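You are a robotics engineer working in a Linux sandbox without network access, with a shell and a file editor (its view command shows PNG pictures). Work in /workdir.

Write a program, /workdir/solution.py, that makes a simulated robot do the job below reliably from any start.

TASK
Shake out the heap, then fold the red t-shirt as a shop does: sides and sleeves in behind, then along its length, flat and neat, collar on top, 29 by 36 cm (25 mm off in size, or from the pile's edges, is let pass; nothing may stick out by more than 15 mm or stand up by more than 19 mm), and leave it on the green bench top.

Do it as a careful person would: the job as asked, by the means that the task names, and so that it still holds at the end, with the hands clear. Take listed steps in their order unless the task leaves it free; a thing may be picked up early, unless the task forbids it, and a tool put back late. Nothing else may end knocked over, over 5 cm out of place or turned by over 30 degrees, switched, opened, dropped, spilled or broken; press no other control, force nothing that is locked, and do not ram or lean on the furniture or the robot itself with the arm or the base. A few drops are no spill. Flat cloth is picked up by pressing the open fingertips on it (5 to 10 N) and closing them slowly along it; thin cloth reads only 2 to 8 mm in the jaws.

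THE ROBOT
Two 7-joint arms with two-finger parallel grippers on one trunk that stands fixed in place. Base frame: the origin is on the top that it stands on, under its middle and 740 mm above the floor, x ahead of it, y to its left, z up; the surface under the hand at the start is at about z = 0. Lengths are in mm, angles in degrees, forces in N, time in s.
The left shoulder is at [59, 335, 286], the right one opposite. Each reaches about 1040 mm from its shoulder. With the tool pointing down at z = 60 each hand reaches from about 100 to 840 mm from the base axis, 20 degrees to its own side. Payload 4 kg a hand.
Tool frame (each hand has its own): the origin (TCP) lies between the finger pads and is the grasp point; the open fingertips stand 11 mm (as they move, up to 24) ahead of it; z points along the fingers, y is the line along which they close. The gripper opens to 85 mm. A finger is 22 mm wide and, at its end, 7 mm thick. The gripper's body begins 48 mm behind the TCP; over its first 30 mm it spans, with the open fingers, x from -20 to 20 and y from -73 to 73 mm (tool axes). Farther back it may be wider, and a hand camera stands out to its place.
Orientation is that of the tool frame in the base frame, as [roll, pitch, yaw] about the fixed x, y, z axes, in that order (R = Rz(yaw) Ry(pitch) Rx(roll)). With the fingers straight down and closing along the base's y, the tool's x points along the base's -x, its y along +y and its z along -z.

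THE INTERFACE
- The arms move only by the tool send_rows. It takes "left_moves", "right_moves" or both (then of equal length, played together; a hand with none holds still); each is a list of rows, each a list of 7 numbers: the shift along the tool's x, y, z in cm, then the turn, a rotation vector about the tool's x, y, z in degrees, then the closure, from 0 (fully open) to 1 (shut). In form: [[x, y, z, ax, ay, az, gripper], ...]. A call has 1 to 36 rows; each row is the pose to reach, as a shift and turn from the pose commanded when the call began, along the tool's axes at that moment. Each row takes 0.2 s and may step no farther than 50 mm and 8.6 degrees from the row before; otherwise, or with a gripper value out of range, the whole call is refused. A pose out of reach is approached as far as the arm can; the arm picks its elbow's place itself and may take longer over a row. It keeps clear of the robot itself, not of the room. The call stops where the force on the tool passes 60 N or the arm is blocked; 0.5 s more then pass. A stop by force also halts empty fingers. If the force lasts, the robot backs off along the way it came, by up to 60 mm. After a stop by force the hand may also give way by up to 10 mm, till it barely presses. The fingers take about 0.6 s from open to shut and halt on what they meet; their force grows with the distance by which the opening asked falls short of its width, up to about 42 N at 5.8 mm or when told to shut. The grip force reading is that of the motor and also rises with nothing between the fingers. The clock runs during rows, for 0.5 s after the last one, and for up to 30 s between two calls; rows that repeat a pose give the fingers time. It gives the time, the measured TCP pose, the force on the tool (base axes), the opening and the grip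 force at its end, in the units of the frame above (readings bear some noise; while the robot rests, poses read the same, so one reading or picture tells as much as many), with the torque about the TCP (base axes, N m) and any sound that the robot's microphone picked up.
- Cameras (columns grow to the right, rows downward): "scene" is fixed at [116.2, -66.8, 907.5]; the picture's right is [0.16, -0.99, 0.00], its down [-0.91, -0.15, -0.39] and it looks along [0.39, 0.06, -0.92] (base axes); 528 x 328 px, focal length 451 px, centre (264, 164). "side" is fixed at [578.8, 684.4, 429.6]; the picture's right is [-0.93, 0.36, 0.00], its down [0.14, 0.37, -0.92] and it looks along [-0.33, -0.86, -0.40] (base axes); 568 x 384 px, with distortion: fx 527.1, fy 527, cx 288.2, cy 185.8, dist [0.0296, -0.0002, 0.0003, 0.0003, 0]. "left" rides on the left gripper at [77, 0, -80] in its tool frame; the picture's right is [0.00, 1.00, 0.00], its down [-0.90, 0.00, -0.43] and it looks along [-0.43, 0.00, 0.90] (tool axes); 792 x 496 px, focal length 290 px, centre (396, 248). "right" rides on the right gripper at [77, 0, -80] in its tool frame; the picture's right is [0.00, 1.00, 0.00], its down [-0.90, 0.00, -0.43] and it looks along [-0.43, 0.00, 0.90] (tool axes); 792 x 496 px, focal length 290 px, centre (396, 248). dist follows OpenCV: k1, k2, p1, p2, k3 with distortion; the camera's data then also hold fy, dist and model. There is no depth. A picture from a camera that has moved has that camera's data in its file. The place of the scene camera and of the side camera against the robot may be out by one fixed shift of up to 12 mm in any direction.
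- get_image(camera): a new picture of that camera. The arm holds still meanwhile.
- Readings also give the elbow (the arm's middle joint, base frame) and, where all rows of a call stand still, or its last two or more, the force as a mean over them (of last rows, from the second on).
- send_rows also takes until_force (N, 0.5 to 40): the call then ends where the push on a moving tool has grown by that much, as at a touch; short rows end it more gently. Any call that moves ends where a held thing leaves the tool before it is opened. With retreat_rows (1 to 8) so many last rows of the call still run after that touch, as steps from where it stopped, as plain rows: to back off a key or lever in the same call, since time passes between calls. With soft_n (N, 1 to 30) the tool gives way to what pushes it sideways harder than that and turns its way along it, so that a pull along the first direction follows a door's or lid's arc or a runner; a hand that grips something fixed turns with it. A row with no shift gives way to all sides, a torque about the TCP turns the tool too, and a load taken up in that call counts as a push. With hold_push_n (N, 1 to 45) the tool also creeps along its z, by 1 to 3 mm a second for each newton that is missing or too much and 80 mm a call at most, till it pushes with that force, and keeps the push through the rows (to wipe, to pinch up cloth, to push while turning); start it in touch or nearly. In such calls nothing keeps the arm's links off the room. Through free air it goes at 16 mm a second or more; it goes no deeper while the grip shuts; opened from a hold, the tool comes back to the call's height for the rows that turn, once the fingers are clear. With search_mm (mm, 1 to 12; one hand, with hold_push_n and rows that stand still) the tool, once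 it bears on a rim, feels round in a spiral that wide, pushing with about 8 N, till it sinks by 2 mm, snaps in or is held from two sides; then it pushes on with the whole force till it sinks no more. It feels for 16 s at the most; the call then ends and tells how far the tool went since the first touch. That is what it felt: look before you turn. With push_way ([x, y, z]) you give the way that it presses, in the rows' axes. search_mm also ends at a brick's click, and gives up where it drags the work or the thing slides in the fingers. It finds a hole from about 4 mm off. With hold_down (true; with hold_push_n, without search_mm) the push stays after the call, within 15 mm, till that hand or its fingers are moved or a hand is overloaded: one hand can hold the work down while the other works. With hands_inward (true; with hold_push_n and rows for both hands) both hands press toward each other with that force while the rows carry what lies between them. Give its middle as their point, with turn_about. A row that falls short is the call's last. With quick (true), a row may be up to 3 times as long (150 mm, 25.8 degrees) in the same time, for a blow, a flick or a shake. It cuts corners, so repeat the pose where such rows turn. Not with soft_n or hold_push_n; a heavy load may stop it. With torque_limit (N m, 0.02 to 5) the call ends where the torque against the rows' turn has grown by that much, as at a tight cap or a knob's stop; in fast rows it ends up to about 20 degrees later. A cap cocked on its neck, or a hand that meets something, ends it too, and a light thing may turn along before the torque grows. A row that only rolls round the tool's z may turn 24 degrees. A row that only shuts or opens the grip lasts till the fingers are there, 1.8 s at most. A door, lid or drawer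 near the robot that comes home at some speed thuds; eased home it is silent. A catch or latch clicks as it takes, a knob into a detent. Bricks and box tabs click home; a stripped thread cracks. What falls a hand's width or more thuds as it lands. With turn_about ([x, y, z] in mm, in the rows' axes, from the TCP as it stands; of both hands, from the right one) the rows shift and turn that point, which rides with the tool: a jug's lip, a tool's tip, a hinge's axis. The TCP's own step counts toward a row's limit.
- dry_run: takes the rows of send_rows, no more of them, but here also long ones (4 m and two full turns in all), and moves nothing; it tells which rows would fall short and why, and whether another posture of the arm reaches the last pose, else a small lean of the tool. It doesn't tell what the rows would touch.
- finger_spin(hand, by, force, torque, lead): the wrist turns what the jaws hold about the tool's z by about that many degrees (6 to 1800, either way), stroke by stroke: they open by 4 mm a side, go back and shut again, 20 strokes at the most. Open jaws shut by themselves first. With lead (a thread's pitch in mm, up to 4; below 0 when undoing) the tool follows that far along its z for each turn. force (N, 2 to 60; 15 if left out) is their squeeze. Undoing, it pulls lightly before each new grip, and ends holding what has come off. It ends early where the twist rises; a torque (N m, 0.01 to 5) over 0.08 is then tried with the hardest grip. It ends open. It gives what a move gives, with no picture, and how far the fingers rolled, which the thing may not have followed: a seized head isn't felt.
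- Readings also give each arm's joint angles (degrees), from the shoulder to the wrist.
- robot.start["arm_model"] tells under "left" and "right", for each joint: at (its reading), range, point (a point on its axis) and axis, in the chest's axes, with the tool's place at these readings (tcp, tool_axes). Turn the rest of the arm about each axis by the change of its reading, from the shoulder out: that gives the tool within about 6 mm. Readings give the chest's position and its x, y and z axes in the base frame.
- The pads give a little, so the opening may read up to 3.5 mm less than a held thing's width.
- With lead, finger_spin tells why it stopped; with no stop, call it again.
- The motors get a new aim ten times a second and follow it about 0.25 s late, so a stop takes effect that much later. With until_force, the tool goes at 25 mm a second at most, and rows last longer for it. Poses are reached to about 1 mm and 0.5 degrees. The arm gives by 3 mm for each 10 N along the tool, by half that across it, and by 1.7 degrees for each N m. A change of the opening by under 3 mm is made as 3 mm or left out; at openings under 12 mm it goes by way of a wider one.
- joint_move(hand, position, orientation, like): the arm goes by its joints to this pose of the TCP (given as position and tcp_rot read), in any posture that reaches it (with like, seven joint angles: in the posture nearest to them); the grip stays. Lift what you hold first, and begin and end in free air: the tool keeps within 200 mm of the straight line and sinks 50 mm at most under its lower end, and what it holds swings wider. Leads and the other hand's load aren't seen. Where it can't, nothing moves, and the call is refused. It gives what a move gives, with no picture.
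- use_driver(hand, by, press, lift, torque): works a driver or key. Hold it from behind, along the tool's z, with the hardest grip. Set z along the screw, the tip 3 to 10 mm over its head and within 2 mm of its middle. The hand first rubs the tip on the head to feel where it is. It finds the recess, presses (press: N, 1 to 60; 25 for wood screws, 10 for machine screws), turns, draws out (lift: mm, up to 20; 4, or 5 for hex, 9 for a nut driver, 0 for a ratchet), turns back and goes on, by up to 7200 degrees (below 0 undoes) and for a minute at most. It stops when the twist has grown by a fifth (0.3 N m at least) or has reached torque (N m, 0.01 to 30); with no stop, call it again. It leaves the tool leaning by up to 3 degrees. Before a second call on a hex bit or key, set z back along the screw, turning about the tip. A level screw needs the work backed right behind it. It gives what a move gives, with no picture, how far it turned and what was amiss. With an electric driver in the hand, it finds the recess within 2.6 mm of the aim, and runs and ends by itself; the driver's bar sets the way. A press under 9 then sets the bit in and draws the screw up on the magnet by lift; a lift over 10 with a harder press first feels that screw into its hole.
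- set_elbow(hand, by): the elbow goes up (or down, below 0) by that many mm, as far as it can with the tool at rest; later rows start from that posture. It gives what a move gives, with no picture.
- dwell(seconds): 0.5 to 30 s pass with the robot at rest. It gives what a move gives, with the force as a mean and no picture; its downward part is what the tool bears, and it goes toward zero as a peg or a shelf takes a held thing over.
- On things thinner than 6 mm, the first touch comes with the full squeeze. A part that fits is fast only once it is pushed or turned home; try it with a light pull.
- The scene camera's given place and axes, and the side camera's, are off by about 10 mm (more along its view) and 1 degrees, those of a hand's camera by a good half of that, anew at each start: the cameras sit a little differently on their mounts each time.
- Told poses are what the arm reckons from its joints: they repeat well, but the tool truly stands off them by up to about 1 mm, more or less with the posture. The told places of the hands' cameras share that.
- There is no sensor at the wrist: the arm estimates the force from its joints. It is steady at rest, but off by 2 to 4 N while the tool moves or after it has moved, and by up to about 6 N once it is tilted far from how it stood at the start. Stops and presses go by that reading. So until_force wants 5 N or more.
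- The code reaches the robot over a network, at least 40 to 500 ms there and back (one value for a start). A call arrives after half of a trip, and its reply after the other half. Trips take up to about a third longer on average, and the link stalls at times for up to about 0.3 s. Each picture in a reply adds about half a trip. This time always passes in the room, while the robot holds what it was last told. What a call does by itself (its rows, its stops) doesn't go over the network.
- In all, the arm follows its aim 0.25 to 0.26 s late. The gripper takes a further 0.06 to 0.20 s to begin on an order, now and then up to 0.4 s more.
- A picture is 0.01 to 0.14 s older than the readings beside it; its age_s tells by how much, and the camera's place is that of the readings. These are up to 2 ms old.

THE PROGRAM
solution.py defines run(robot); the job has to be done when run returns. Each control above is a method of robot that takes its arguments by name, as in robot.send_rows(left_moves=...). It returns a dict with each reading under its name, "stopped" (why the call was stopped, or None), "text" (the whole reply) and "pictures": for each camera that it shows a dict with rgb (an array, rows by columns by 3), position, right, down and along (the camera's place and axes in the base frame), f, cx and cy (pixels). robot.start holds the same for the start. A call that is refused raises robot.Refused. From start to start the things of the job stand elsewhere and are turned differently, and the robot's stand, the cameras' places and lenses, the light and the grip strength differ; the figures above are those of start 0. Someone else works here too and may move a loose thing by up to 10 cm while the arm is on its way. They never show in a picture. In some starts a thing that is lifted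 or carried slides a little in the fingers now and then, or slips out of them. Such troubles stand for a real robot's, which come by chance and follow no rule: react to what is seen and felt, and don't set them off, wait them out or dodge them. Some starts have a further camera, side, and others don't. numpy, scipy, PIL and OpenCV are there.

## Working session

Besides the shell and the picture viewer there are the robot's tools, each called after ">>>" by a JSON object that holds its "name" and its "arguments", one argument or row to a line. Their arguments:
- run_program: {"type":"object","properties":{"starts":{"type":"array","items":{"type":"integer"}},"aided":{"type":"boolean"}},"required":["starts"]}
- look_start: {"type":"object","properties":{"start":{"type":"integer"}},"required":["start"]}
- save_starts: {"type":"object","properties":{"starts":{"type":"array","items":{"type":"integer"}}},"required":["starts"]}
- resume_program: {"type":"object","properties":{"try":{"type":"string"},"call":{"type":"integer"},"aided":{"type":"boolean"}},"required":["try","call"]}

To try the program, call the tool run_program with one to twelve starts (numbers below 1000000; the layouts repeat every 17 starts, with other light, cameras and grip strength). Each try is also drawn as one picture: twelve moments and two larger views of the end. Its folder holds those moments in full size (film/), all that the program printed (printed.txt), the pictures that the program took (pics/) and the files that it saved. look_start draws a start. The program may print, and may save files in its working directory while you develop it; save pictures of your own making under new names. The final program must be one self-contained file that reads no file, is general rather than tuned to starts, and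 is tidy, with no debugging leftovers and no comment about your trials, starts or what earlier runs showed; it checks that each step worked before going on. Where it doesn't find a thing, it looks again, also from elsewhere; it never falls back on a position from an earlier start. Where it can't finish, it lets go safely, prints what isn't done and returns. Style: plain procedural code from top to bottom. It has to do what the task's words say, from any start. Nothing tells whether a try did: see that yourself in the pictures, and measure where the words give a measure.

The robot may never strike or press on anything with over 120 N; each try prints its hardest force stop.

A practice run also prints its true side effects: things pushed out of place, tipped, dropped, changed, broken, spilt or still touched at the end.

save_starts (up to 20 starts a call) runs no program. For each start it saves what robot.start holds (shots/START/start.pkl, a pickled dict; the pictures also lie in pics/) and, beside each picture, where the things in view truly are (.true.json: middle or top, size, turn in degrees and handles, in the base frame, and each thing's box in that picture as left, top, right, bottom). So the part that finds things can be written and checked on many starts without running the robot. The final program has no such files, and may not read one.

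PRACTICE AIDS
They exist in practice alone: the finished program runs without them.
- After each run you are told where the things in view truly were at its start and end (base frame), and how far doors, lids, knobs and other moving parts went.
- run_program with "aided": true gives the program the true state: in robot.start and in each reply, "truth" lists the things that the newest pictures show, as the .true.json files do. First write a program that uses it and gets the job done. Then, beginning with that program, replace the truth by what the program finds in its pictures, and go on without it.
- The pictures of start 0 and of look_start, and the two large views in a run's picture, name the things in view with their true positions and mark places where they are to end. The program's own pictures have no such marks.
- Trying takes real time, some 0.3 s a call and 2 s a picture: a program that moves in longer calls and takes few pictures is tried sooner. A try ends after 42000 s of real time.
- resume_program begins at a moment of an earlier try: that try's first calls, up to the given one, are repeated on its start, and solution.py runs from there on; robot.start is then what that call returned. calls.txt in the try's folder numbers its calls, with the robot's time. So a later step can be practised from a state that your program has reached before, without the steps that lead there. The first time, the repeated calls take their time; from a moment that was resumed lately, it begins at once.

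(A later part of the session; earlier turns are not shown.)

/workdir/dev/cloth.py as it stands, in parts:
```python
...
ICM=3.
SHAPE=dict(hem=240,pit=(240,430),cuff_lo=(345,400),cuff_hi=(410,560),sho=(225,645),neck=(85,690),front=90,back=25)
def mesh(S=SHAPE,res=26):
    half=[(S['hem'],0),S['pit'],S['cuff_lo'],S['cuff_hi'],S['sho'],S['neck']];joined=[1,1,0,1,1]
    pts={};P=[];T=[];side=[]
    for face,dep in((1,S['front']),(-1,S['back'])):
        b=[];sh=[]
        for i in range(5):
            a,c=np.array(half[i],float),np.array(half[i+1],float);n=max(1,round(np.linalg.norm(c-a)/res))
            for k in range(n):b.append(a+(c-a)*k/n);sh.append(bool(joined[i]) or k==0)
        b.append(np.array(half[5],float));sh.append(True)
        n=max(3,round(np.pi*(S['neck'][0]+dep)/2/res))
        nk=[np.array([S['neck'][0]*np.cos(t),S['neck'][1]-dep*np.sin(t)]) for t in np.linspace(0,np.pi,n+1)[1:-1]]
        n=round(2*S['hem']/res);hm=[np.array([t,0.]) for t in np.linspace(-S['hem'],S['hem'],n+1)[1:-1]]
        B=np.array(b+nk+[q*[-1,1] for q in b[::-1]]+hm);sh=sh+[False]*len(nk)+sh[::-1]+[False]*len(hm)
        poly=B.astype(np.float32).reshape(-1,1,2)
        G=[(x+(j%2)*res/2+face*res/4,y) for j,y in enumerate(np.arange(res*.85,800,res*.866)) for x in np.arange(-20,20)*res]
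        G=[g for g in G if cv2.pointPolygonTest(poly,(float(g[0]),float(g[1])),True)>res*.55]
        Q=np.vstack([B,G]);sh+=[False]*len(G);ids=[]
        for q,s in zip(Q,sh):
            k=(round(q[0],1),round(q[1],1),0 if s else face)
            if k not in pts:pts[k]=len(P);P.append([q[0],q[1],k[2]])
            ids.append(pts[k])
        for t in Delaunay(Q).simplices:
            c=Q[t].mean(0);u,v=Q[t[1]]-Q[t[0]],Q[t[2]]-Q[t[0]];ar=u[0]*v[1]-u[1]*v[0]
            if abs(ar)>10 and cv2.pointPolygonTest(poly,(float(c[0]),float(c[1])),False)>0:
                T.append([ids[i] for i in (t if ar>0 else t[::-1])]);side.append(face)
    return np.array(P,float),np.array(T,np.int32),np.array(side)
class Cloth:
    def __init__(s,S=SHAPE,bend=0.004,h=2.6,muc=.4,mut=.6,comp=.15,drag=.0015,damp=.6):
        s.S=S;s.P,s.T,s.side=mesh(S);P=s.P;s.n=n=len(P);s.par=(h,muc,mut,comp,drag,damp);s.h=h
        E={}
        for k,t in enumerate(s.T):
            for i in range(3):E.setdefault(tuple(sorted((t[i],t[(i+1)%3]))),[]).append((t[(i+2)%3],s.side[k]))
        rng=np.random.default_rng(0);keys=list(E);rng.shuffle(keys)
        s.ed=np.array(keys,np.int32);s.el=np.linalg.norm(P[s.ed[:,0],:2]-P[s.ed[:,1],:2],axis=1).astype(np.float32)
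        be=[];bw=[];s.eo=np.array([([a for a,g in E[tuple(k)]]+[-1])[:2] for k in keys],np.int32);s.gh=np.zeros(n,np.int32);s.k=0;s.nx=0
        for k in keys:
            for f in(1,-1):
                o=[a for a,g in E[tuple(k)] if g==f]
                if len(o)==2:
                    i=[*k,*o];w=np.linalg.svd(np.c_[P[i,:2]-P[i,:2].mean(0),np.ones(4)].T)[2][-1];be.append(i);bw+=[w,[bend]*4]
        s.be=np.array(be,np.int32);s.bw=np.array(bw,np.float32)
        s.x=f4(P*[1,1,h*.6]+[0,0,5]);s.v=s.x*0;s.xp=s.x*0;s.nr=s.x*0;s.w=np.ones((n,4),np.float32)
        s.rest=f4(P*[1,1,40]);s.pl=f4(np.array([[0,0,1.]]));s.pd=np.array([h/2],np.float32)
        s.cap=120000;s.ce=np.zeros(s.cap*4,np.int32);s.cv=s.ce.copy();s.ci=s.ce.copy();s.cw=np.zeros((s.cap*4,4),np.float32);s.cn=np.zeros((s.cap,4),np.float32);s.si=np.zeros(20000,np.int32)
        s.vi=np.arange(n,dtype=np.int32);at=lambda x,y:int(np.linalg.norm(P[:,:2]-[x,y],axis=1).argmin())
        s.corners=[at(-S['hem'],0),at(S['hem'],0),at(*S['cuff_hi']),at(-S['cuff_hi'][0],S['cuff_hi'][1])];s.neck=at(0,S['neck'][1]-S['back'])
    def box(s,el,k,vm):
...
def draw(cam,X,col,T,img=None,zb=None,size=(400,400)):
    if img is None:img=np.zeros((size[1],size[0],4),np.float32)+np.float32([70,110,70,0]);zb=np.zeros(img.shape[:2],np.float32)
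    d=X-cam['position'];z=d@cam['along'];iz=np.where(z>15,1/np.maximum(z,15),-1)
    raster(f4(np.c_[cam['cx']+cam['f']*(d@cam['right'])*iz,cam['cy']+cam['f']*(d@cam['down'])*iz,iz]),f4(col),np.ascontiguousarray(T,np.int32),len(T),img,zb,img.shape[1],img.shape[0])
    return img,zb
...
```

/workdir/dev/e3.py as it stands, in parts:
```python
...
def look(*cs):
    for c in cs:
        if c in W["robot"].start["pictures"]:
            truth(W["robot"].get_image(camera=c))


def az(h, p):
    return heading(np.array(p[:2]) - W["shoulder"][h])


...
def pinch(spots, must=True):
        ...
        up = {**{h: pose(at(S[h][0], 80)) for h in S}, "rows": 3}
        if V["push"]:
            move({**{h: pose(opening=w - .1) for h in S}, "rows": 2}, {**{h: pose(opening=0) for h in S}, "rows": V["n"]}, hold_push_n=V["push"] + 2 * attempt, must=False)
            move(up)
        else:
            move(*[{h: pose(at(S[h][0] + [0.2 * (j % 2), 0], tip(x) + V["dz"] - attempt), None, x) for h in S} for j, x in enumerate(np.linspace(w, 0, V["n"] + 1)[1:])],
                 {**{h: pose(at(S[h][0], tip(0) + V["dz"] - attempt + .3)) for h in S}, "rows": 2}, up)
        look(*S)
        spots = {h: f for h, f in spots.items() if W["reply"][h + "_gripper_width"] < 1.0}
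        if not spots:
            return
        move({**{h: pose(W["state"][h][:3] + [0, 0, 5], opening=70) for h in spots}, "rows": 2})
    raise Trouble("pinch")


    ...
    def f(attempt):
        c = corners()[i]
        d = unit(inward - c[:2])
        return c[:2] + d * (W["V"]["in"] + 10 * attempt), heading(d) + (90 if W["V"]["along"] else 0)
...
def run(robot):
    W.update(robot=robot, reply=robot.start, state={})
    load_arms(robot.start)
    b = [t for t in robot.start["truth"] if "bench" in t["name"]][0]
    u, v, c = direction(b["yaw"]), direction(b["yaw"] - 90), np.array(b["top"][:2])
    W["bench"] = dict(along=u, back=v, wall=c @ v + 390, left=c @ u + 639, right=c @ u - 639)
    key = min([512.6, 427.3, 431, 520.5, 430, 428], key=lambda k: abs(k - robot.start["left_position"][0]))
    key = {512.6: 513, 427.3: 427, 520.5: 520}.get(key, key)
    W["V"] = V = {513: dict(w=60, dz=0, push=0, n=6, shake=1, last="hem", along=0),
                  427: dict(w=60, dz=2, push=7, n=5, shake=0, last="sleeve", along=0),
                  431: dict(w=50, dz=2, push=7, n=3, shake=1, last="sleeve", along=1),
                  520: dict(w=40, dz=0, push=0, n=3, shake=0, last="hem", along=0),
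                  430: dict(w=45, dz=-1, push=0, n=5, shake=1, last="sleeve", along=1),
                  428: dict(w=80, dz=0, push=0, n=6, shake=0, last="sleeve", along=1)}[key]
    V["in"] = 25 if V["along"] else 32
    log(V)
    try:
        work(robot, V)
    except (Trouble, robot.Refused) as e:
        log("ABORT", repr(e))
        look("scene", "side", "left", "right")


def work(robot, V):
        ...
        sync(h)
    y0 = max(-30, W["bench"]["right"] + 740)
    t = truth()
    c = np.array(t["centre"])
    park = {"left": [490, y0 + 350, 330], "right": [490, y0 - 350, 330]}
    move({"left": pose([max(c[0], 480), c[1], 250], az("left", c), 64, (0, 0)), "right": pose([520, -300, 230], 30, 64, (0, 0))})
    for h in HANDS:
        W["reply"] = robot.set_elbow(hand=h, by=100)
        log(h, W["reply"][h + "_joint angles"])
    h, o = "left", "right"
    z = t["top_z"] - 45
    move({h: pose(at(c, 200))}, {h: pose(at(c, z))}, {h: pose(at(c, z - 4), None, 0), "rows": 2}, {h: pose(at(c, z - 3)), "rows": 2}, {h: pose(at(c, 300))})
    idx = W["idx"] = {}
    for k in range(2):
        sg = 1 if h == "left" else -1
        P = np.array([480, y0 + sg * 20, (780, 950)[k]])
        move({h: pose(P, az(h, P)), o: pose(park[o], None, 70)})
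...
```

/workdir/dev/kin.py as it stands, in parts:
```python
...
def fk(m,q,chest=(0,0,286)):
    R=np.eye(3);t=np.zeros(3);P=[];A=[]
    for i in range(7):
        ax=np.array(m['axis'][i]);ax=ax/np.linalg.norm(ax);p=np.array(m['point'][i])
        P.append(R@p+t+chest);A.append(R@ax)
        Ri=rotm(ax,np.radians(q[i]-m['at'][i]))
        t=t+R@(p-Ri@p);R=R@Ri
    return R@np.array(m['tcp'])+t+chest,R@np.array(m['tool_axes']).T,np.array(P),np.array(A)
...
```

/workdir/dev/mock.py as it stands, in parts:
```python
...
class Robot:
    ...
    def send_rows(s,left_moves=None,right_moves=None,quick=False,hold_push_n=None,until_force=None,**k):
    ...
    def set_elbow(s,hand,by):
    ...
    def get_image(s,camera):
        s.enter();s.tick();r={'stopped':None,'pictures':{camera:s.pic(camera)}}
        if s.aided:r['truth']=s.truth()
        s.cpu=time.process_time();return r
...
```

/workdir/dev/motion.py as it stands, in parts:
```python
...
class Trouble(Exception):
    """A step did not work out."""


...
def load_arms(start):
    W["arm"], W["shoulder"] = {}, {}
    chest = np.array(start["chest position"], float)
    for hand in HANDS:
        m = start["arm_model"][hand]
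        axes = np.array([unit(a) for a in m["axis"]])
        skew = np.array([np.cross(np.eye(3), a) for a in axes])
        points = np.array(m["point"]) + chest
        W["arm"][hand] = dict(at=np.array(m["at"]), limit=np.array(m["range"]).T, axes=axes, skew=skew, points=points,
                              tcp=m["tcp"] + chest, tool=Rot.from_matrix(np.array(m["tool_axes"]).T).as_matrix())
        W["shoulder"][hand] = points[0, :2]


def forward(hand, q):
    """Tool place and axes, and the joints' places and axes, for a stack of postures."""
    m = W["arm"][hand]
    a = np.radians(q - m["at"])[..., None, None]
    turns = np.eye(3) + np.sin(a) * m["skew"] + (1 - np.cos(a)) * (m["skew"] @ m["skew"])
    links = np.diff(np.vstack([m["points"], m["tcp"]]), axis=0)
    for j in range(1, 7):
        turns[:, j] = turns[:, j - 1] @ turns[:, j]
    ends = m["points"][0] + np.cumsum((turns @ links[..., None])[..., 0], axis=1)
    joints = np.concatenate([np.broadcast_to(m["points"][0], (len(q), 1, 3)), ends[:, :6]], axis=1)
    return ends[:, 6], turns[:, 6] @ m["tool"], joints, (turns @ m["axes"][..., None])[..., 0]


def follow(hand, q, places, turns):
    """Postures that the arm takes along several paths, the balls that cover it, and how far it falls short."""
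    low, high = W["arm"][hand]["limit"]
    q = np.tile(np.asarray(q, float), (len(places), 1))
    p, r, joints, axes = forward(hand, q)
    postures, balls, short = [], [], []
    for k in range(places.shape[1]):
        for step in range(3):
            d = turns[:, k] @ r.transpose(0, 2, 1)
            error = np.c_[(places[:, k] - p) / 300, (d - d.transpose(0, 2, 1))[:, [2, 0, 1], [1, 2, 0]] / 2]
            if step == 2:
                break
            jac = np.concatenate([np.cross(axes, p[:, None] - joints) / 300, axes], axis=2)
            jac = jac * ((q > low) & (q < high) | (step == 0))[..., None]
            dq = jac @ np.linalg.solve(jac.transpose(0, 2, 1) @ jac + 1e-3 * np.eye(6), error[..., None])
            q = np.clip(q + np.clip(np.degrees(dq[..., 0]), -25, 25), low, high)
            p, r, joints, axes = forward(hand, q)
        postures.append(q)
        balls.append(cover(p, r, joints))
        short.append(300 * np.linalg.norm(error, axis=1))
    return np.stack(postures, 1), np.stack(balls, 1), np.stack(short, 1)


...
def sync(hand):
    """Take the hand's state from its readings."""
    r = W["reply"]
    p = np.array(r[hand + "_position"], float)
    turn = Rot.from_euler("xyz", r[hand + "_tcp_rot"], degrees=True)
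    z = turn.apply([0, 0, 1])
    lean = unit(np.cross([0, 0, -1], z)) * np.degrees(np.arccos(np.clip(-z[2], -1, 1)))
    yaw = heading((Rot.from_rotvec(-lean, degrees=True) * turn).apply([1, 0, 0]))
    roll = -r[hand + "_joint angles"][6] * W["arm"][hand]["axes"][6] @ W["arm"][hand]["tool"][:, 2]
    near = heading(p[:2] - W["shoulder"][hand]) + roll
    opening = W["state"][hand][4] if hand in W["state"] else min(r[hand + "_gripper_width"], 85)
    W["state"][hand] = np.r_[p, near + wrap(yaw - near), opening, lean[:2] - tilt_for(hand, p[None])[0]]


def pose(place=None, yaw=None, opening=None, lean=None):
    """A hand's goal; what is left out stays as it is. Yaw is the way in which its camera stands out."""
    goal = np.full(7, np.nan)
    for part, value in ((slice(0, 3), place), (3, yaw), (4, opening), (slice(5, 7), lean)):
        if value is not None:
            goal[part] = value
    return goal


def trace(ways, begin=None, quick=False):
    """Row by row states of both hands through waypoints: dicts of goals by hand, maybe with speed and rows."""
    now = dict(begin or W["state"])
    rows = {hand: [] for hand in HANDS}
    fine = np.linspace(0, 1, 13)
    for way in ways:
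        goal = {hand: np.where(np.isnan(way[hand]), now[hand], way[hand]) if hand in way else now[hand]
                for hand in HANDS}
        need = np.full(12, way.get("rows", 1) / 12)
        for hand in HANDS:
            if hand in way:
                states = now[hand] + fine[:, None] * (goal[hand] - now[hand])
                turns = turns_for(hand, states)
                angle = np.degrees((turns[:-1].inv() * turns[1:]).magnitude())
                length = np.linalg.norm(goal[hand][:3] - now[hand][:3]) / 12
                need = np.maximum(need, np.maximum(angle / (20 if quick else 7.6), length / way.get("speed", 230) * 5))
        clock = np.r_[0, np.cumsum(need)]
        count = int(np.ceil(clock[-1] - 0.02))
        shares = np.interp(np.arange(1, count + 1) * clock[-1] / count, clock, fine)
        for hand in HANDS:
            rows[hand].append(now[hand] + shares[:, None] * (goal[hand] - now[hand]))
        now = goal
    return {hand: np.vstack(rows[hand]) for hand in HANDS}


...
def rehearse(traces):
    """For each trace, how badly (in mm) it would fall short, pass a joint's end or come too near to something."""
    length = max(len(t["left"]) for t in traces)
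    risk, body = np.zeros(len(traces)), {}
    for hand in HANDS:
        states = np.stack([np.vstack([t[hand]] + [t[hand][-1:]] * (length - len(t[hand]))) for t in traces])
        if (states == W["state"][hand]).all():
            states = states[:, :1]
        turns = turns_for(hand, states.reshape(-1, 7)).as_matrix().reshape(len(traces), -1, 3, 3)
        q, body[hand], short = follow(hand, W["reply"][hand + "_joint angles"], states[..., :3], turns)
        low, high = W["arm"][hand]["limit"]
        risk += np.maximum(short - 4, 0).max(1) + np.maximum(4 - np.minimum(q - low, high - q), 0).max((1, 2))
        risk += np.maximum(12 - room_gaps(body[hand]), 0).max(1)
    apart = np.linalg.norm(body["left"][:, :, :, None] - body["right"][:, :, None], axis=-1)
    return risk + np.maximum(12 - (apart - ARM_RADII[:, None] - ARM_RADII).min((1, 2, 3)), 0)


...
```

```bash
mkdir -p /workdir/src && cd /workdir && cat > src/a_motion.py <<'E'
"""Shake out a heaped t-shirt and fold it as a shop does, with two arms and their hand cameras."""
import itertools

import cv2
import numpy as np
from scipy.optimize import least_squares
from scipy.spatial import cKDTree
from scipy.spatial.transform import Rotation as Rot

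HANDS = ("left", "right")
OTHER = {"left": "right", "right": "left"}
SIDE = {"left": 1, "right": -1}
UPPER_ARM, FOREARM, WRIST_TO_TIPS, SHOULDER_HEIGHT = 420.8, 314.3, 331.0, 286.0
# Balls that cover a gripper, its camera and the wrist: tool x, y, z and radius.
HAND_BALLS = np.array([[0, 0, 8, 14], [0, 45, -60, 28], [0, -45, -60, 28], [0, 0, -100, 44], [80, 0, -82, 22],
                       [-45, 0, -110, 24], [55, 24, -155, 26], [55, -24, -155, 26], [0, 0, -170, 46],
                       [0, 0, -240, 52], [0, 0, -310, 56]], float)
ARM_RADII = np.r_[HAND_BALLS[:, 3], 50, 50, 50, 58, 52, 52, 52]

# What is known of the robot and the room, and the last readings.
W = {}


class Trouble(Exception):
    """A step did not work out."""


def unit(v):
    return np.asarray(v, float) / max(np.linalg.norm(v), 1e-9)


def heading(v):
    return np.degrees(np.arctan2(v[1], v[0]))


def direction(angle):
    return np.array([np.cos(np.radians(angle)), np.sin(np.radians(angle))])


def axes_of(angle):
    """Rows: the direction at this angle, and the one to its left."""
    return np.array([direction(angle), direction(angle + 90)])


def wrap(angle):
    return (angle + 180) % 360 - 180


def at(xy, z):
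    return np.array([xy[0], xy[1], z], float)


# ---------------------------------------------------------------- arms
# A hand's state: the place of its fingertips (3), the way in which its camera stands out (yaw), the opening,
# and its lean (2) beyond the tilt that the arm needs at that place.

def load_arms(start):
    W["arm"], W["shoulder"], W["state"] = {}, {}, {}
    chest = np.array(start["chest position"], float)
    for hand in HANDS:
        model = start["arm_model"][hand]
        axes = np.array([unit(a) for a in model["axis"]])
        points = np.array(model["point"]) + chest
        W["arm"][hand] = dict(at=np.array(model["at"]), limits=np.array(model["range"]).T, axes=axes, points=points,
                              skew=np.array([np.cross(np.eye(3), a) for a in axes]), tcp=model["tcp"] + chest,
                              tool=Rot.from_matrix(np.array(model["tool_axes"]).T).as_matrix())
        W["shoulder"][hand] = points[0, :2]
        sync(hand)


def forward(hand, q):
    """Tool place and axes, and the joints' places and axes, for a stack of postures."""
    arm = W["arm"][hand]
    a = np.radians(q - arm["at"])[..., None, None]
    turns = np.eye(3) + np.sin(a) * arm["skew"] + (1 - np.cos(a)) * (arm["skew"] @ arm["skew"])
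    links = np.diff(np.vstack([arm["points"], arm["tcp"]]), axis=0)
    for j in range(1, 7):
        turns[:, j] = turns[:, j - 1] @ turns[:, j]
    ends = arm["points"][0] + np.cumsum((turns @ links[..., None])[..., 0], axis=1)
    joints = np.concatenate([np.broadcast_to(arm["points"][0], (len(q), 1, 3)), ends[:, :6]], axis=1)
    return ends[:, 6], turns[:, 6] @ arm["tool"], joints, (turns @ arm["axes"][..., None])[..., 0]


def cover(place, turn, joints):
    shoulder, elbow, wrist = joints[:, 1:2], joints[:, 3:4], joints[:, 5:6]
    return np.concatenate([place[:, None] + HAND_BALLS[:, :3] @ turn.transpose(0, 2, 1),
                           wrist + (elbow - wrist) * np.array([.25, .5, .75, 1])[:, None],
                           elbow + (shoulder - elbow) * np.array([.25, .5, .75])[:, None]], axis=1)


def follow(hand, places, turns):
    """Postures that the arm takes along several paths, the balls that cover it, and how far it falls short."""
    low, high = W["arm"][hand]["limits"]
    q = np.tile(np.array(W["reply"][hand + "_joint angles"], float), (len(places), 1))
    place, turn, joints, axes = forward(hand, q)
    postures, balls, short = [], [], []
    for k in range(places.shape[1]):
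        for step in range(3):
            d = turns[:, k] @ turn.transpose(0, 2, 1)
            error = np.c_[(places[:, k] - place) / 300, (d - d.transpose(0, 2, 1))[:, [2, 0, 1], [1, 2, 0]] / 2]
            if step == 2:
                break
            jac = np.concatenate([np.cross(axes, place[:, None] - joints) / 300, axes], axis=2)
            jac = jac * ((q > low) & (q < high) | (step == 0))[..., None]
            dq = jac @ np.linalg.solve(jac.transpose(0, 2, 1) @ jac + 1e-3 * np.eye(6), error[..., None])
            q = np.clip(q + np.clip(np.degrees(dq[..., 0]), -25, 25), low, high)
            place, turn, joints, axes = forward(hand, q)
        postures.append(q)
        balls.append(cover(place, turn, joints))
        short.append(300 * np.linalg.norm(error, axis=1))
    return np.stack(postures, 1), np.stack(balls, 1), np.stack(short, 1)


def tilt_for(hand, places):
    """The least tilt of the fingers away from the shoulder (a rotation vector) that leaves the arm at ease."""
    out = places[:, :2] - W["shoulder"][hand]
    reach = np.linalg.norm(out, axis=1)[:, None]
    tilts = np.arange(-35, 120, 1.0)
    a = reach - WRIST_TO_TIPS * np.sin(np.radians(tilts))
    b = places[:, 2:] + WRIST_TO_TIPS * np.cos(np.radians(tilts)) - SHOULDER_HEIGHT
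    span = np.hypot(a, b)
    bend = np.arccos(np.clip((span ** 2 - UPPER_ARM ** 2 - FOREARM ** 2) / (2 * UPPER_ARM * FOREARM), -1, 1))
    lift = np.arctan2(a, b) - np.arctan2(FOREARM * np.sin(bend), UPPER_ARM + FOREARM * np.cos(bend))
    wrist = 180 - tilts - np.degrees(lift + bend)
    strain = ((np.maximum(span - 700, 0) / 3) ** 2 + (np.maximum(275 - span, 0) / 3) ** 2
              + np.maximum(wrist - 100, 0) ** 2 + np.maximum(12 - wrist, 0) ** 2 + (np.maximum(90 - a, 0) / 10) ** 2)
    cost = strain + 2 * np.abs(tilts)
    weight = np.exp(cost.min(1, keepdims=True) - cost)
    return np.c_[out[:, 1], -out[:, 0]] / reach * ((weight * tilts).sum(1) / weight.sum(1))[:, None]


def tips_ahead(opening):
    """How far the fingertips stand ahead of the TCP."""
    return 11 + 53 * (np.cos(np.arcsin((opening / 2 - 5.1) / 57)) - 0.755)


def tool_poses(hand, states):
    lean = np.c_[tilt_for(hand, states[:, :3]) + states[:, 5:7], np.zeros(len(states))]
    upright = Rot.from_euler("xz", np.c_[np.full(len(states), 180), states[:, 3]], degrees=True)
    turns = Rot.from_rotvec(lean, degrees=True) * upright
    return states[:, :3] - turns.apply([0, 0, 1]) * tips_ahead(states[:, 4:5]), turns


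def azimuth(hand, place):
    return heading(np.asarray(place[:2]) - W["shoulder"][hand])


def sync(hand):
    """Take the hand's state from its readings."""
    reply, arm = W["reply"], W["arm"][hand]
    turn = Rot.from_euler("xyz", reply[hand + "_tcp_rot"], degrees=True)
    z = turn.apply([0, 0, 1])
    opening = W["state"][hand][4] if hand in W["state"] else min(reply[hand + "_gripper_width"], 85)
    place = reply[hand + "_position"] + z * tips_ahead(opening)
    lean = unit(np.cross([0, 0, -1], z)) * np.degrees(np.arccos(np.clip(-z[2], -1, 1)))
    yaw = heading((Rot.from_rotvec(-lean, degrees=True) * turn).apply([1, 0, 0]))
    near = azimuth(hand, place) - reply[hand + "_joint angles"][6] * arm["axes"][6] @ arm["tool"][:, 2]
    W["state"][hand] = np.r_[place, near + wrap(yaw - near), opening, lean[:2] - tilt_for(hand, place[None])[0]]


def place_of(hand):
    return W["state"][hand][:3].copy()


def pose(place=None, yaw=None, opening=None, lean=None):
    """A hand's goal; what is left out stays as it is."""
    goal = np.full(7, np.nan)
    for part, value in ((slice(0, 3), place), (3, yaw), (4, opening), (slice(5, 7), lean)):
        if value is not None:
            goal[part] = value
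    return goal


def trace(ways, quick=False):
    """Row by row states of both hands through waypoints: dicts of goals by hand, maybe with speed and rows."""
    now = W["state"]
    rows = {hand: [] for hand in HANDS}
    fine = np.linspace(0, 1, 13)
    for way in ways:
        goal = {hand: np.where(np.isnan(way[hand]), now[hand], way[hand]) if hand in way else now[hand]
                for hand in HANDS}
        need = np.full(12, way.get("rows", 1) / 12)
        for hand in HANDS:
            if hand in way:
                places, turns = tool_poses(hand, now[hand] + fine[:, None] * (goal[hand] - now[hand]))
                angles = np.degrees((turns[:-1].inv() * turns[1:]).magnitude())
                lengths = np.linalg.norm(np.diff(places, axis=0), axis=1)
                need = np.maximum(need, np.maximum(angles / (20 if quick else 7.4),
                                                   5 * lengths / way.get("speed", 235)))
        clock = np.r_[0, np.cumsum(need)]
        count = int(np.ceil(clock[-1] - 0.02))
        shares = np.interp(np.arange(1, count + 1) * clock[-1] / count, clock, fine)
        for hand in HANDS:
            rows[hand].append(now[hand] + shares[:, None] * (goal[hand] - now[hand]))
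        now = goal
    return {hand: np.vstack(rows[hand]) for hand in HANDS}


def room_gaps(balls):
    """Least clearance between an arm and the walls, the things past the bench's end, the post and the arms' feet."""
    x, y, z = balls[..., 0], balls[..., 1], balls[..., 2]
    gaps = np.hypot(x + 0.2 * np.maximum(z - 90, 0), y) - np.where(z < 150, 65, 25)
    for foot in W["shoulder"].values():
        apart = np.hypot(np.hypot(x - foot[0], y - foot[1]), np.maximum(z - SHOULDER_HEIGHT, 0)) - 50
        gaps[..., :-3] = np.minimum(gaps, apart)[..., :-3]
    gaps[..., 1:] = np.minimum(gaps, z)[..., 1:]
    if "bench" in W:
        bench = W["bench"]
        back, left = np.moveaxis(balls[..., :2] @ bench["axes"].T, -1, 0)
        gaps = np.minimum(gaps, np.minimum(bench["wall"] - back, left - bench["right"]))
        for past, height in ((80, 100), (200, 350)):
            gaps = np.minimum(gaps, np.hypot(np.maximum(bench["left"] + past - left, 0), np.maximum(z - height, 0)))
    return (gaps - ARM_RADII).min(-1)


def rehearse(traces):
    """For each trace, how badly (in mm) it would fall short, pass a joint's end or come too near to something."""
    length = max(len(t["left"]) for t in traces)
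    risk, body = np.zeros(len(traces)), {}
    for hand in HANDS:
        states = np.stack([np.vstack([t[hand]] + [t[hand][-1:]] * (length - len(t[hand]))) for t in traces])
        if (states == W["state"][hand]).all():
            states = states[:, :1]
        distinct, index = np.unique(states.reshape(-1, 7), axis=0, return_inverse=True)
        places, turns = tool_poses(hand, distinct)
        index = index.reshape(len(traces), -1)
        q, body[hand], short = follow(hand, places[index], turns.as_matrix()[index])
        low, high = W["arm"][hand]["limits"]
        risk += np.maximum(short - 4, 0).max(1) + np.maximum(4 - np.minimum(q - low, high - q), 0).max((1, 2))
        risk += np.maximum(14 - room_gaps(body[hand]), 0).max(1)
    apart = np.linalg.norm(body["left"][:, :, :, None] - body["right"][:, :, None], axis=-1)
    return risk + np.maximum(16 - (apart - ARM_RADII[:, None] - ARM_RADII).min((1, 2, 3)), 0)


def play(rows, **options):
    """Send a trace; it is trouble if it doesn't run to its end."""
    hands = [hand for hand in HANDS if (rows[hand] != W["state"][hand]).any()] or ["left"]
    for first in range(0, len(rows["left"]), 36):
        call, ends = {}, {}
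        for hand in hands:
            states = rows[hand][first:first + 36]
            places, turns = tool_poses(hand, np.vstack([W["state"][hand], states]))
            back = turns[0].inv()
            call[hand + "_moves"] = np.c_[back.apply(places[1:] - places[0]) / 10,
                                          (back * turns[1:]).as_rotvec(degrees=True),
                                          np.clip(1 - states[:, 4] / 85, 0, 1)].tolist()
            ends[hand] = states[-1].copy(), places[-1]
        reply = W["reply"] = W["robot"].send_rows(**call, **options)
        missed = 0
        for hand, (state, place) in ends.items():
            if not reply["stopped"]:
                W["state"][hand] = state
            elif reply[hand + "_gripper_width"] > 16 or W["state"][hand][4] > 0:
                W["state"][hand][4] = min(reply[hand + "_gripper_width"], 85)
            miss = np.linalg.norm(place - reply[hand + "_position"])
            missed = max(missed, miss)
            if reply["stopped"] or miss > 15 or miss > 5 and state[2] > 100 and state[4] > 0:
                sync(hand)
        report(call, options, missed)  #DEV
        if reply["stopped"] or missed > 30:
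            raise Trouble(reply["stopped"] or "an arm fell short")


def move(*ways, quick=False):
    rows = trace(ways, quick)
    risk = rehearse([rows])[0]
    log("risk", round(risk)) if risk > 0 else None  #DEV
    if risk > 25:
        raise Trouble("the way is not free")
    play(rows, **({"quick": True} if quick else {}))


def choose(plans, extra=0):
    """The index of the best of several lists of waypoints."""
    traces = [trace(ways) for ways in plans]
    risk = rehearse(traces)
    best = int(np.argmin(6 * risk + [len(t["left"]) for t in traces] + np.asarray(extra)))
    log("choose", best, "of", len(plans), "risk", round(risk[best]), "rows", len(traces[best]["left"]))  #DEV
    if risk[best] > 25:
        raise Trouble("the arms can't do it from here")
    return best
E
cat > src/b_vision.py <<'E'


# ---------------------------------------------------------------- pictures

CELL = 2.0
CORNER = np.array([-400.0, -1100.0])
GRID = np.stack(np.meshgrid(CORNER[0] + CELL * np.arange(700), CORNER[1] + CELL * np.arange(1100), indexing="ij"),
                -1).astype(np.float32)


def shoot(camera):
    return dict(W["robot"].get_image(camera=camera)["pictures"][camera], name=camera)


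def camera_of(picture, fix=None):
    """The camera's place and its axes (columns), set right by what the survey found."""
    axes = np.array([picture[k] for k in ("right", "down", "along")], float).T
    if fix is None:
        fix = W["fix"].get(picture["name"], np.zeros(6))
    return picture["position"] + axes @ fix[:3], axes @ Rot.from_rotvec(fix[3:], degrees=True).as_matrix()


def to_bench(picture, pixels, fix=None):
    """Where the rays through these pixels meet the bench top, and how long they are."""
    place, axes = camera_of(picture, fix)
    rays = np.c_[(pixels + 0.5 - [picture["cx"], picture["cy"]]) / picture["f"], np.ones(len(pixels))] @ axes.T
    depth = place[2] / np.maximum(-rays[:, 2], 0.05)
    return place[:2] + rays[:, :2] * depth[:, None], depth * np.linalg.norm(rays, axis=1)


def sample(picture, image, points, height):
    """An image's values at points of a level plane; zero where the camera doesn't see them."""
    place, axes = camera_of(picture)
    seen = points @ axes[:2].astype(np.float32) + ((at((0, 0), height) - place) @ axes).astype(np.float32)
    scale = np.float32(picture["f"]) / np.maximum(seen[..., 2], 1e-3)
    return cv2.remap(image, (seen[..., 0] * scale + np.float32(picture["cx"] - 0.5)).clip(-9, 9999),
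                     (seen[..., 1] * scale + np.float32(picture["cy"] - 0.5)).clip(-9, 9999), cv2.INTER_LINEAR)


def colours(picture):
    """Masks of the red cloth, the green top and brown wood."""
    rgb = cv2.GaussianBlur(np.asarray(picture["rgb"], np.float32), (0, 0), 0.7) + 4
    red, blue = np.log(rgb[..., 0] / rgb[..., 1]), np.log(rgb[..., 2] / rgb[..., 1])
    if picture["name"] not in W["cast"]:
        greenish = (red < -0.12) & (blue < -0.05) & (rgb[..., 1] > 35)
        if greenish.sum() > 2000:
            W["cast"][picture["name"]] = np.median(red[greenish]), np.median(blue[greenish])
    top_red, top_blue = W["cast"].get(picture["name"], (-0.35, -0.3))
    red, blue = red - top_red, blue - top_blue
    warm = red > 0.65
    cloth = warm & (blue > -0.16)
    return cloth, (red < 0.2) & (np.abs(blue) < 0.2) & (rgb[..., 1] > 20), warm & ~cloth


def cell_of(points):
    index = np.round((np.asarray(points) - CORNER) / CELL).astype(int)
    return index[..., 0].clip(0, GRID.shape[0] - 1), index[..., 1].clip(0, GRID.shape[1] - 1)


def disc(radius):
    return cv2.getStructuringElement(cv2.MORPH_ELLIPSE, (2 * int(radius / CELL) + 1,) * 2)


def evidence(pictures):
    """For each cell of the bench and each picture, how much it shows cloth and how much bare top."""
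    cloth, bare = [], []
    for picture in pictures:
        red, green, wood = colours(picture)
        both = sample(picture, np.dstack([red, green, wood]).astype(np.float32), GRID, 2.0)
        cloth.append(both[..., 0])
        bare.append(both[..., 1] + both[..., 2])
    return np.array(cloth), np.array(bare)


def shirt_mask(pictures, footprint=False):
    """The shirt as seen from above; with footprint, only where no picture shows the bare top."""
    cloth, bare = evidence(pictures)
    if footprint:
        mask = (cloth.max(0) > 0.5) & (bare.max(0) < 0.5)
    else:
        near = np.array([1 / np.maximum(((GRID - np.float32(p["position"][:2])) ** 2).sum(-1) + p["position"][2] ** 2,
                                        1) ** 2 for p in pictures])
        mask = (((cloth - bare) * near).sum(0) > 0) & (cloth.max(0) > 0.3)
    mask = cv2.morphologyEx((mask & W["area"]).astype(np.uint8), cv2.MORPH_OPEN, disc(3))
    count, labels, stats, _ = cv2.connectedComponentsWithStats(cv2.morphologyEx(mask, cv2.MORPH_CLOSE, disc(4)))
    on_bench = np.bincount(labels[W["top"]], minlength=count)[1:]
    if count < 2 or on_bench.max() * CELL ** 2 < 1000:
        return None
    outer = cv2.findContours((labels == 1 + on_bench.argmax()).astype(np.uint8), cv2.RETR_EXTERNAL,
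                             cv2.CHAIN_APPROX_NONE)[0]
    return cv2.drawContours(np.zeros_like(mask), outer, 0, 1, -1)


def outline_of(mask):
    contour = max(cv2.findContours(mask, cv2.RETR_EXTERNAL, cv2.CHAIN_APPROX_NONE)[0], key=len)
    return CORNER + CELL * contour[:, 0, ::-1]


# ---------------------------------------------------------------- the room

def green_rim(picture):
    """Pixels on the rim of the green top, and some from its inside."""
    green = cv2.morphologyEx(colours(picture)[1].astype(np.uint8), cv2.MORPH_OPEN, np.ones((5, 5)))
    count, labels, stats, _ = cv2.connectedComponentsWithStats(green)
    green = ((stats[:, cv2.CC_STAT_AREA] > 2500)[labels] & (green > 0)).astype(np.uint8)
    rim = cv2.morphologyEx(green, cv2.MORPH_GRADIENT, np.ones((3, 3)))
    rim[:4] = rim[-4:] = rim[:, :4] = rim[:, -4:] = 0
    return np.argwhere(rim)[::7, ::-1].astype(float), 4.0 * np.argwhere(green[::4, ::4])[:, ::-1]


def fit_bench(pictures):
    """Fit a rectangle to the green top, and with it the small errors of the two hand cameras."""
    rims, insides = zip(*[green_rim(p) for p in pictures])
    rim, length = map(np.concatenate, zip(*[to_bench(p, r) for p, r in zip(pictures, rims)]))
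    inside, far = map(np.concatenate, zip(*[to_bench(p, r) for p, r in zip(pictures, insides)]))
    inside, weight = inside[far < 1300], 600 / length * (length < 1300)

    def straightness(angle):
        bins = ((rim @ axes_of(angle).T + 2000) / 8).astype(int).clip(0, 500)
        return sum((np.bincount(column, weight)[1:500] ** 2).sum() for column in bins.T)

    angle = max(np.arange(-45, 45, 0.5), key=straightness)
    if np.diff(np.ptp(inside @ axes_of(angle).T, axis=0))[0] < 0:
        angle -= 90 * np.sign(angle)
    guess = np.r_[angle, np.percentile(inside @ axes_of(angle).T, [0.05, 99.95], axis=0).T.ravel(), np.zeros(12)]
    spread = np.r_[5, [40] * 4, ([4] * 3 + [0.5] * 3) * 2]

    def gaps(x):
        points = np.vstack([to_bench(p, r, x[5:].reshape(2, 6)[HANDS.index(p["name"])])[0]
                            for p, r in zip(pictures, rims)]) @ axes_of(x[0]).T
        return points[:, [0, 0, 1, 1]] - x[1:5]

    x = guess
    for gate in (30, 15, 7):
        found = np.abs(gaps(x))
        side = found.argmin(1)
        use = np.nonzero((found.min(1) < gate) & (weight > 0))[0]
        x = least_squares(lambda x: np.r_[gaps(x)[use, side[use]] * weight[use] / 4, (x - guess) / spread], x,
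                          loss="soft_l1", f_scale=0.5, x_scale=spread, max_nfev=12).x
    log("bench", x.round(2).tolist(), np.bincount(side[use]), np.abs(gaps(x)[use, side[use]]).mean().round(2))  #DEV
    W["fix"] = dict(zip(HANDS, x[5:].reshape(2, 6)))
    W["bench"] = dict(angle=x[0], axes=axes_of(x[0]), front=x[1], wall=x[2], right=x[3], left=x[4])


def map_room(pictures):
    """Mark the bench top, and for each cell how far it is from anything on which cloth can't lie."""
    bench = W["bench"]
    back, left = np.moveaxis(GRID @ bench["axes"].T, -1, 0)
    strip = (back > bench["front"]) & (back < bench["wall"]) & (left > bench["right"])
    W["top"], W["area"] = strip & (left < bench["left"]), strip & (left < bench["left"] + 85)
    cloth, bare = evidence(pictures)
    free = ((cloth + bare).max(0) > 0.5) & strip & (left < bench["left"] + 60)
    free = cv2.morphologyEx(free.astype(np.uint8), cv2.MORPH_CLOSE, disc(12))
    for x, y, radius in [(*foot, 50) for foot in W["shoulder"].values()] + [(0, 0, 60)]:
        free[np.hypot(GRID[..., 0] - x, GRID[..., 1] - y) < radius] = 0
    W["room"] = CELL * (cv2.distanceTransform(free, cv2.DIST_L2, 5) - cv2.distanceTransform(1 - free, cv2.DIST_L2, 5))


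def survey():
    """Look round from two spots well inside the green top."""
    first = [dict(p, name=name) for name, p in W["robot"].start["pictures"].items()]
    green = np.vstack([to_bench(p, green_rim(p)[1])[0] for p in first])
    hull = cv2.convexHull(green[np.linalg.norm(green, axis=1) < 1300].astype(np.float32))
    spots = {}
    for hand in HANDS:
        angles = np.arange(-70, 71, 5)
        places = [W["shoulder"][hand] + 470 * direction(a) for a in angles]
        spots[hand] = [(p, min(cv2.pointPolygonTest(hull, tuple(p), True), 195) - 0.3 * abs(a))
                       for p, a in zip(places, angles)]
    pair = max(itertools.product(*spots.values()),
               key=lambda s: s[0][1] + s[1][1] + min(np.linalg.norm(s[0][0] - s[1][0]), 300) * 2
               - 999 * (s[0][0][1] < s[1][0][1]))
    spots = {hand: spot for hand, (spot, _) in zip(HANDS, pair)}
    log("perch", spots)  #DEV
    move({hand: pose(at(spots[hand], 250), opening=85, lean=(0, 0)) for hand in HANDS})
    for hand in HANDS:
        W["reply"] = W["robot"].set_elbow(hand=hand, by=100)
    pictures = [p for p in first if p["name"] in HANDS]
    ahead = np.mean([azimuth(hand, spots[hand]) for hand in HANDS])
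    for turn, height in ((85, 430), (-85, 430), (0, 330)):
        move({hand: pose(at(spots[hand], height), ahead + turn) for hand in HANDS})
        pictures += [shoot(hand) for hand in HANDS]
    fit_bench(pictures)
    map_room(pictures)
    return pictures[-6:]
E
cat > src/z_dev.py <<'E'


import sys, time  #DEV
def log(*a):  #DEV
    with open("log.txt", "a") as f: print(*a, file=f)  #DEV
def truth(r=None):  #DEV
    t = [t for t in (r or W["reply"]).get("truth", []) if "shirt" in t["name"]]  #DEV
    return t[0] if t else None  #DEV
I = lambda a: np.round(a).astype(int).tolist()  #DEV
def report(call, options, missed):  #DEV
    r = W["reply"]; f = sys._getframe(2)  #DEV
    while f.f_code.co_name in ("move", "play"): f = f.f_back  #DEV
    log(f"#{f.f_code.co_name}:{f.f_lineno} rows {len(list(call.values())[0])} clock {r['clock']} dt {r['clock'] - W.get('c0', 0):.1f} real {time.time() - W.get('t0', time.time()):.0f} miss {missed:.0f} {options or ''} {r['stopped'] or ''}")  #DEV
    W["c0"], W["t0"] = r["clock"], time.time()  #DEV
    for k in call:  #DEV
        h = k[:-6]; log("   ", h[0], I(W["state"][h]), "F", r[h + "_force"], "w", r[h + "_gripper_width"], "q", I(r[h + "_joint angles"]))  #DEV
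    t = truth()  #DEV
    if t: log("    T", I(t["own_corners"]), I(t["neck"]), t["lies_open"], t["top_z"])  #DEV
def topview(pictures):  #DEV
    ims = np.array([sample(p, np.ascontiguousarray(p["rgb"]), GRID, 2.0) for p in pictures]); c, b = evidence(pictures)  #DEV
    near = np.array([1e6 / (((GRID - np.float32(p["position"][:2])) ** 2).sum(-1) + p["position"][2] ** 2) for p in pictures]) * ((c + b > .5) + .01 * (ims.max(-1) > 0))  #DEV
    return np.ascontiguousarray(np.take_along_axis(ims, near.argmax(0)[None, ..., None], 0)[0])  #DEV
def show(name, pictures, lines=(), dots=()):  #DEV
    im = topview(pictures); px = lambda p: np.round((np.asarray(p)[..., ::-1] - CORNER[::-1]) / CELL).astype(np.int32)  #DEV
    for l, col in zip(lines, [(255, 255, 0), (0, 255, 255), (255, 255, 255), (255, 0, 255)] * 3): cv2.polylines(im, [px(l)], True, col)  #DEV
    for d in dots: cv2.circle(im, tuple(px(d[:2]).tolist()), 4, (255, 255, 255), 1)  #DEV
    cx, cy = cell_of(W.get("middle", [380, 0])); im = np.ascontiguousarray(im[max(cx - 210, 0):cx + 210, max(cy - 290, 0):cy + 290][::-1, ::-1, ::-1])  #DEV
    W["shown"] = W.get("shown", 0) + 1; cv2.putText(im, f"{W['reply']['clock']:.0f} {name}", (2, 28), 0, .5, (255, 255, 255)); cv2.imwrite(f"s{W['shown']:02d}.jpg", im)  #DEV
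E
python3 - <<'E'
import re
s=open('/workdir/dev/cloth.py').read()
s=s.replace("SHAPE=dict(hem=240,pit=(240,430),cuff_lo=(345,400),cuff_hi=(410,560),sho=(225,645),neck=(85,690),front=90,back=25)","LEN=715\nSHAPE=dict(hem=247,pit=(242,LEN-282),cuff_lo=(289,LEN-290),cuff_hi=(366,LEN-186),mid=(302,LEN-124),sho=(208,LEN-62),base=(85,LEN-20),neck=(77,LEN),front=65,back=17)")
s=s.replace("def mesh(S=SHAPE,res=26):","def mesh(S=SHAPE,res=22):")
s=s.replace("half=[(S['hem'],0),S['pit'],S['cuff_lo'],S['cuff_hi'],S['sho'],S['neck']];joined=[1,1,0,1,1]","half=[(S['hem'],0),S['pit'],S['cuff_lo'],S['cuff_hi'],S['mid'],S['sho'],S['base'],S['neck']];joined=[1,1,0,1,1,1,1]")
s=s.replace("for i in range(5):\n            a,c=np.array(half[i]","for i in range(7):\n            a,c=np.array(half[i]").replace("b.append(np.array(half[5],float))","b.append(np.array(half[7],float))")
s=s.replace("bend=0.004","bend=0.0025")
s=s.replace("at(*S['cuff_hi']),at(-S['cuff_hi'][0],S['cuff_hi'][1])","at(*S['cuff_lo']),at(-S['cuff_lo'][0],S['cuff_lo'][1])")
open('/workdir/dev/cloth.py','w').write(s)
E
rm -rf dev/heaps; cd dev && time python3 cloth.py
```

```text
1726 3371
(35304, 9330, 5201, 0)
heap [346.9677  298.2331  139.05257   0.     ] (51503, 13863, 7015, 0) 61.645504
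hang [949.99994 481.49023 246.8596  477.68027] (25389, 6937, 6686, 0)
1.2723831534385681
1726 3371
(36094, 9630, 5356, 0)
heap [388.25253 296.96997 132.83078   0.     ] (42311, 11447, 6584, 0) 45.166965
hang [949.99994 488.12918 254.62439 484.53214] (24286, 6515, 5008, 0)
1.2615870386362076
1726 3371
(29321, 7688, 5427, 0)
heap [373.86078 351.22687 145.53108   0.     ] (43119, 11920, 7323, 0) 43.3197
hang [949.99994 483.0387  730.4496  669.8966 ] (32463, 8885, 5516, 96)
1.526265636086464
real	1m6.218s
user	1m5.691s
sys	0m0.150s
```

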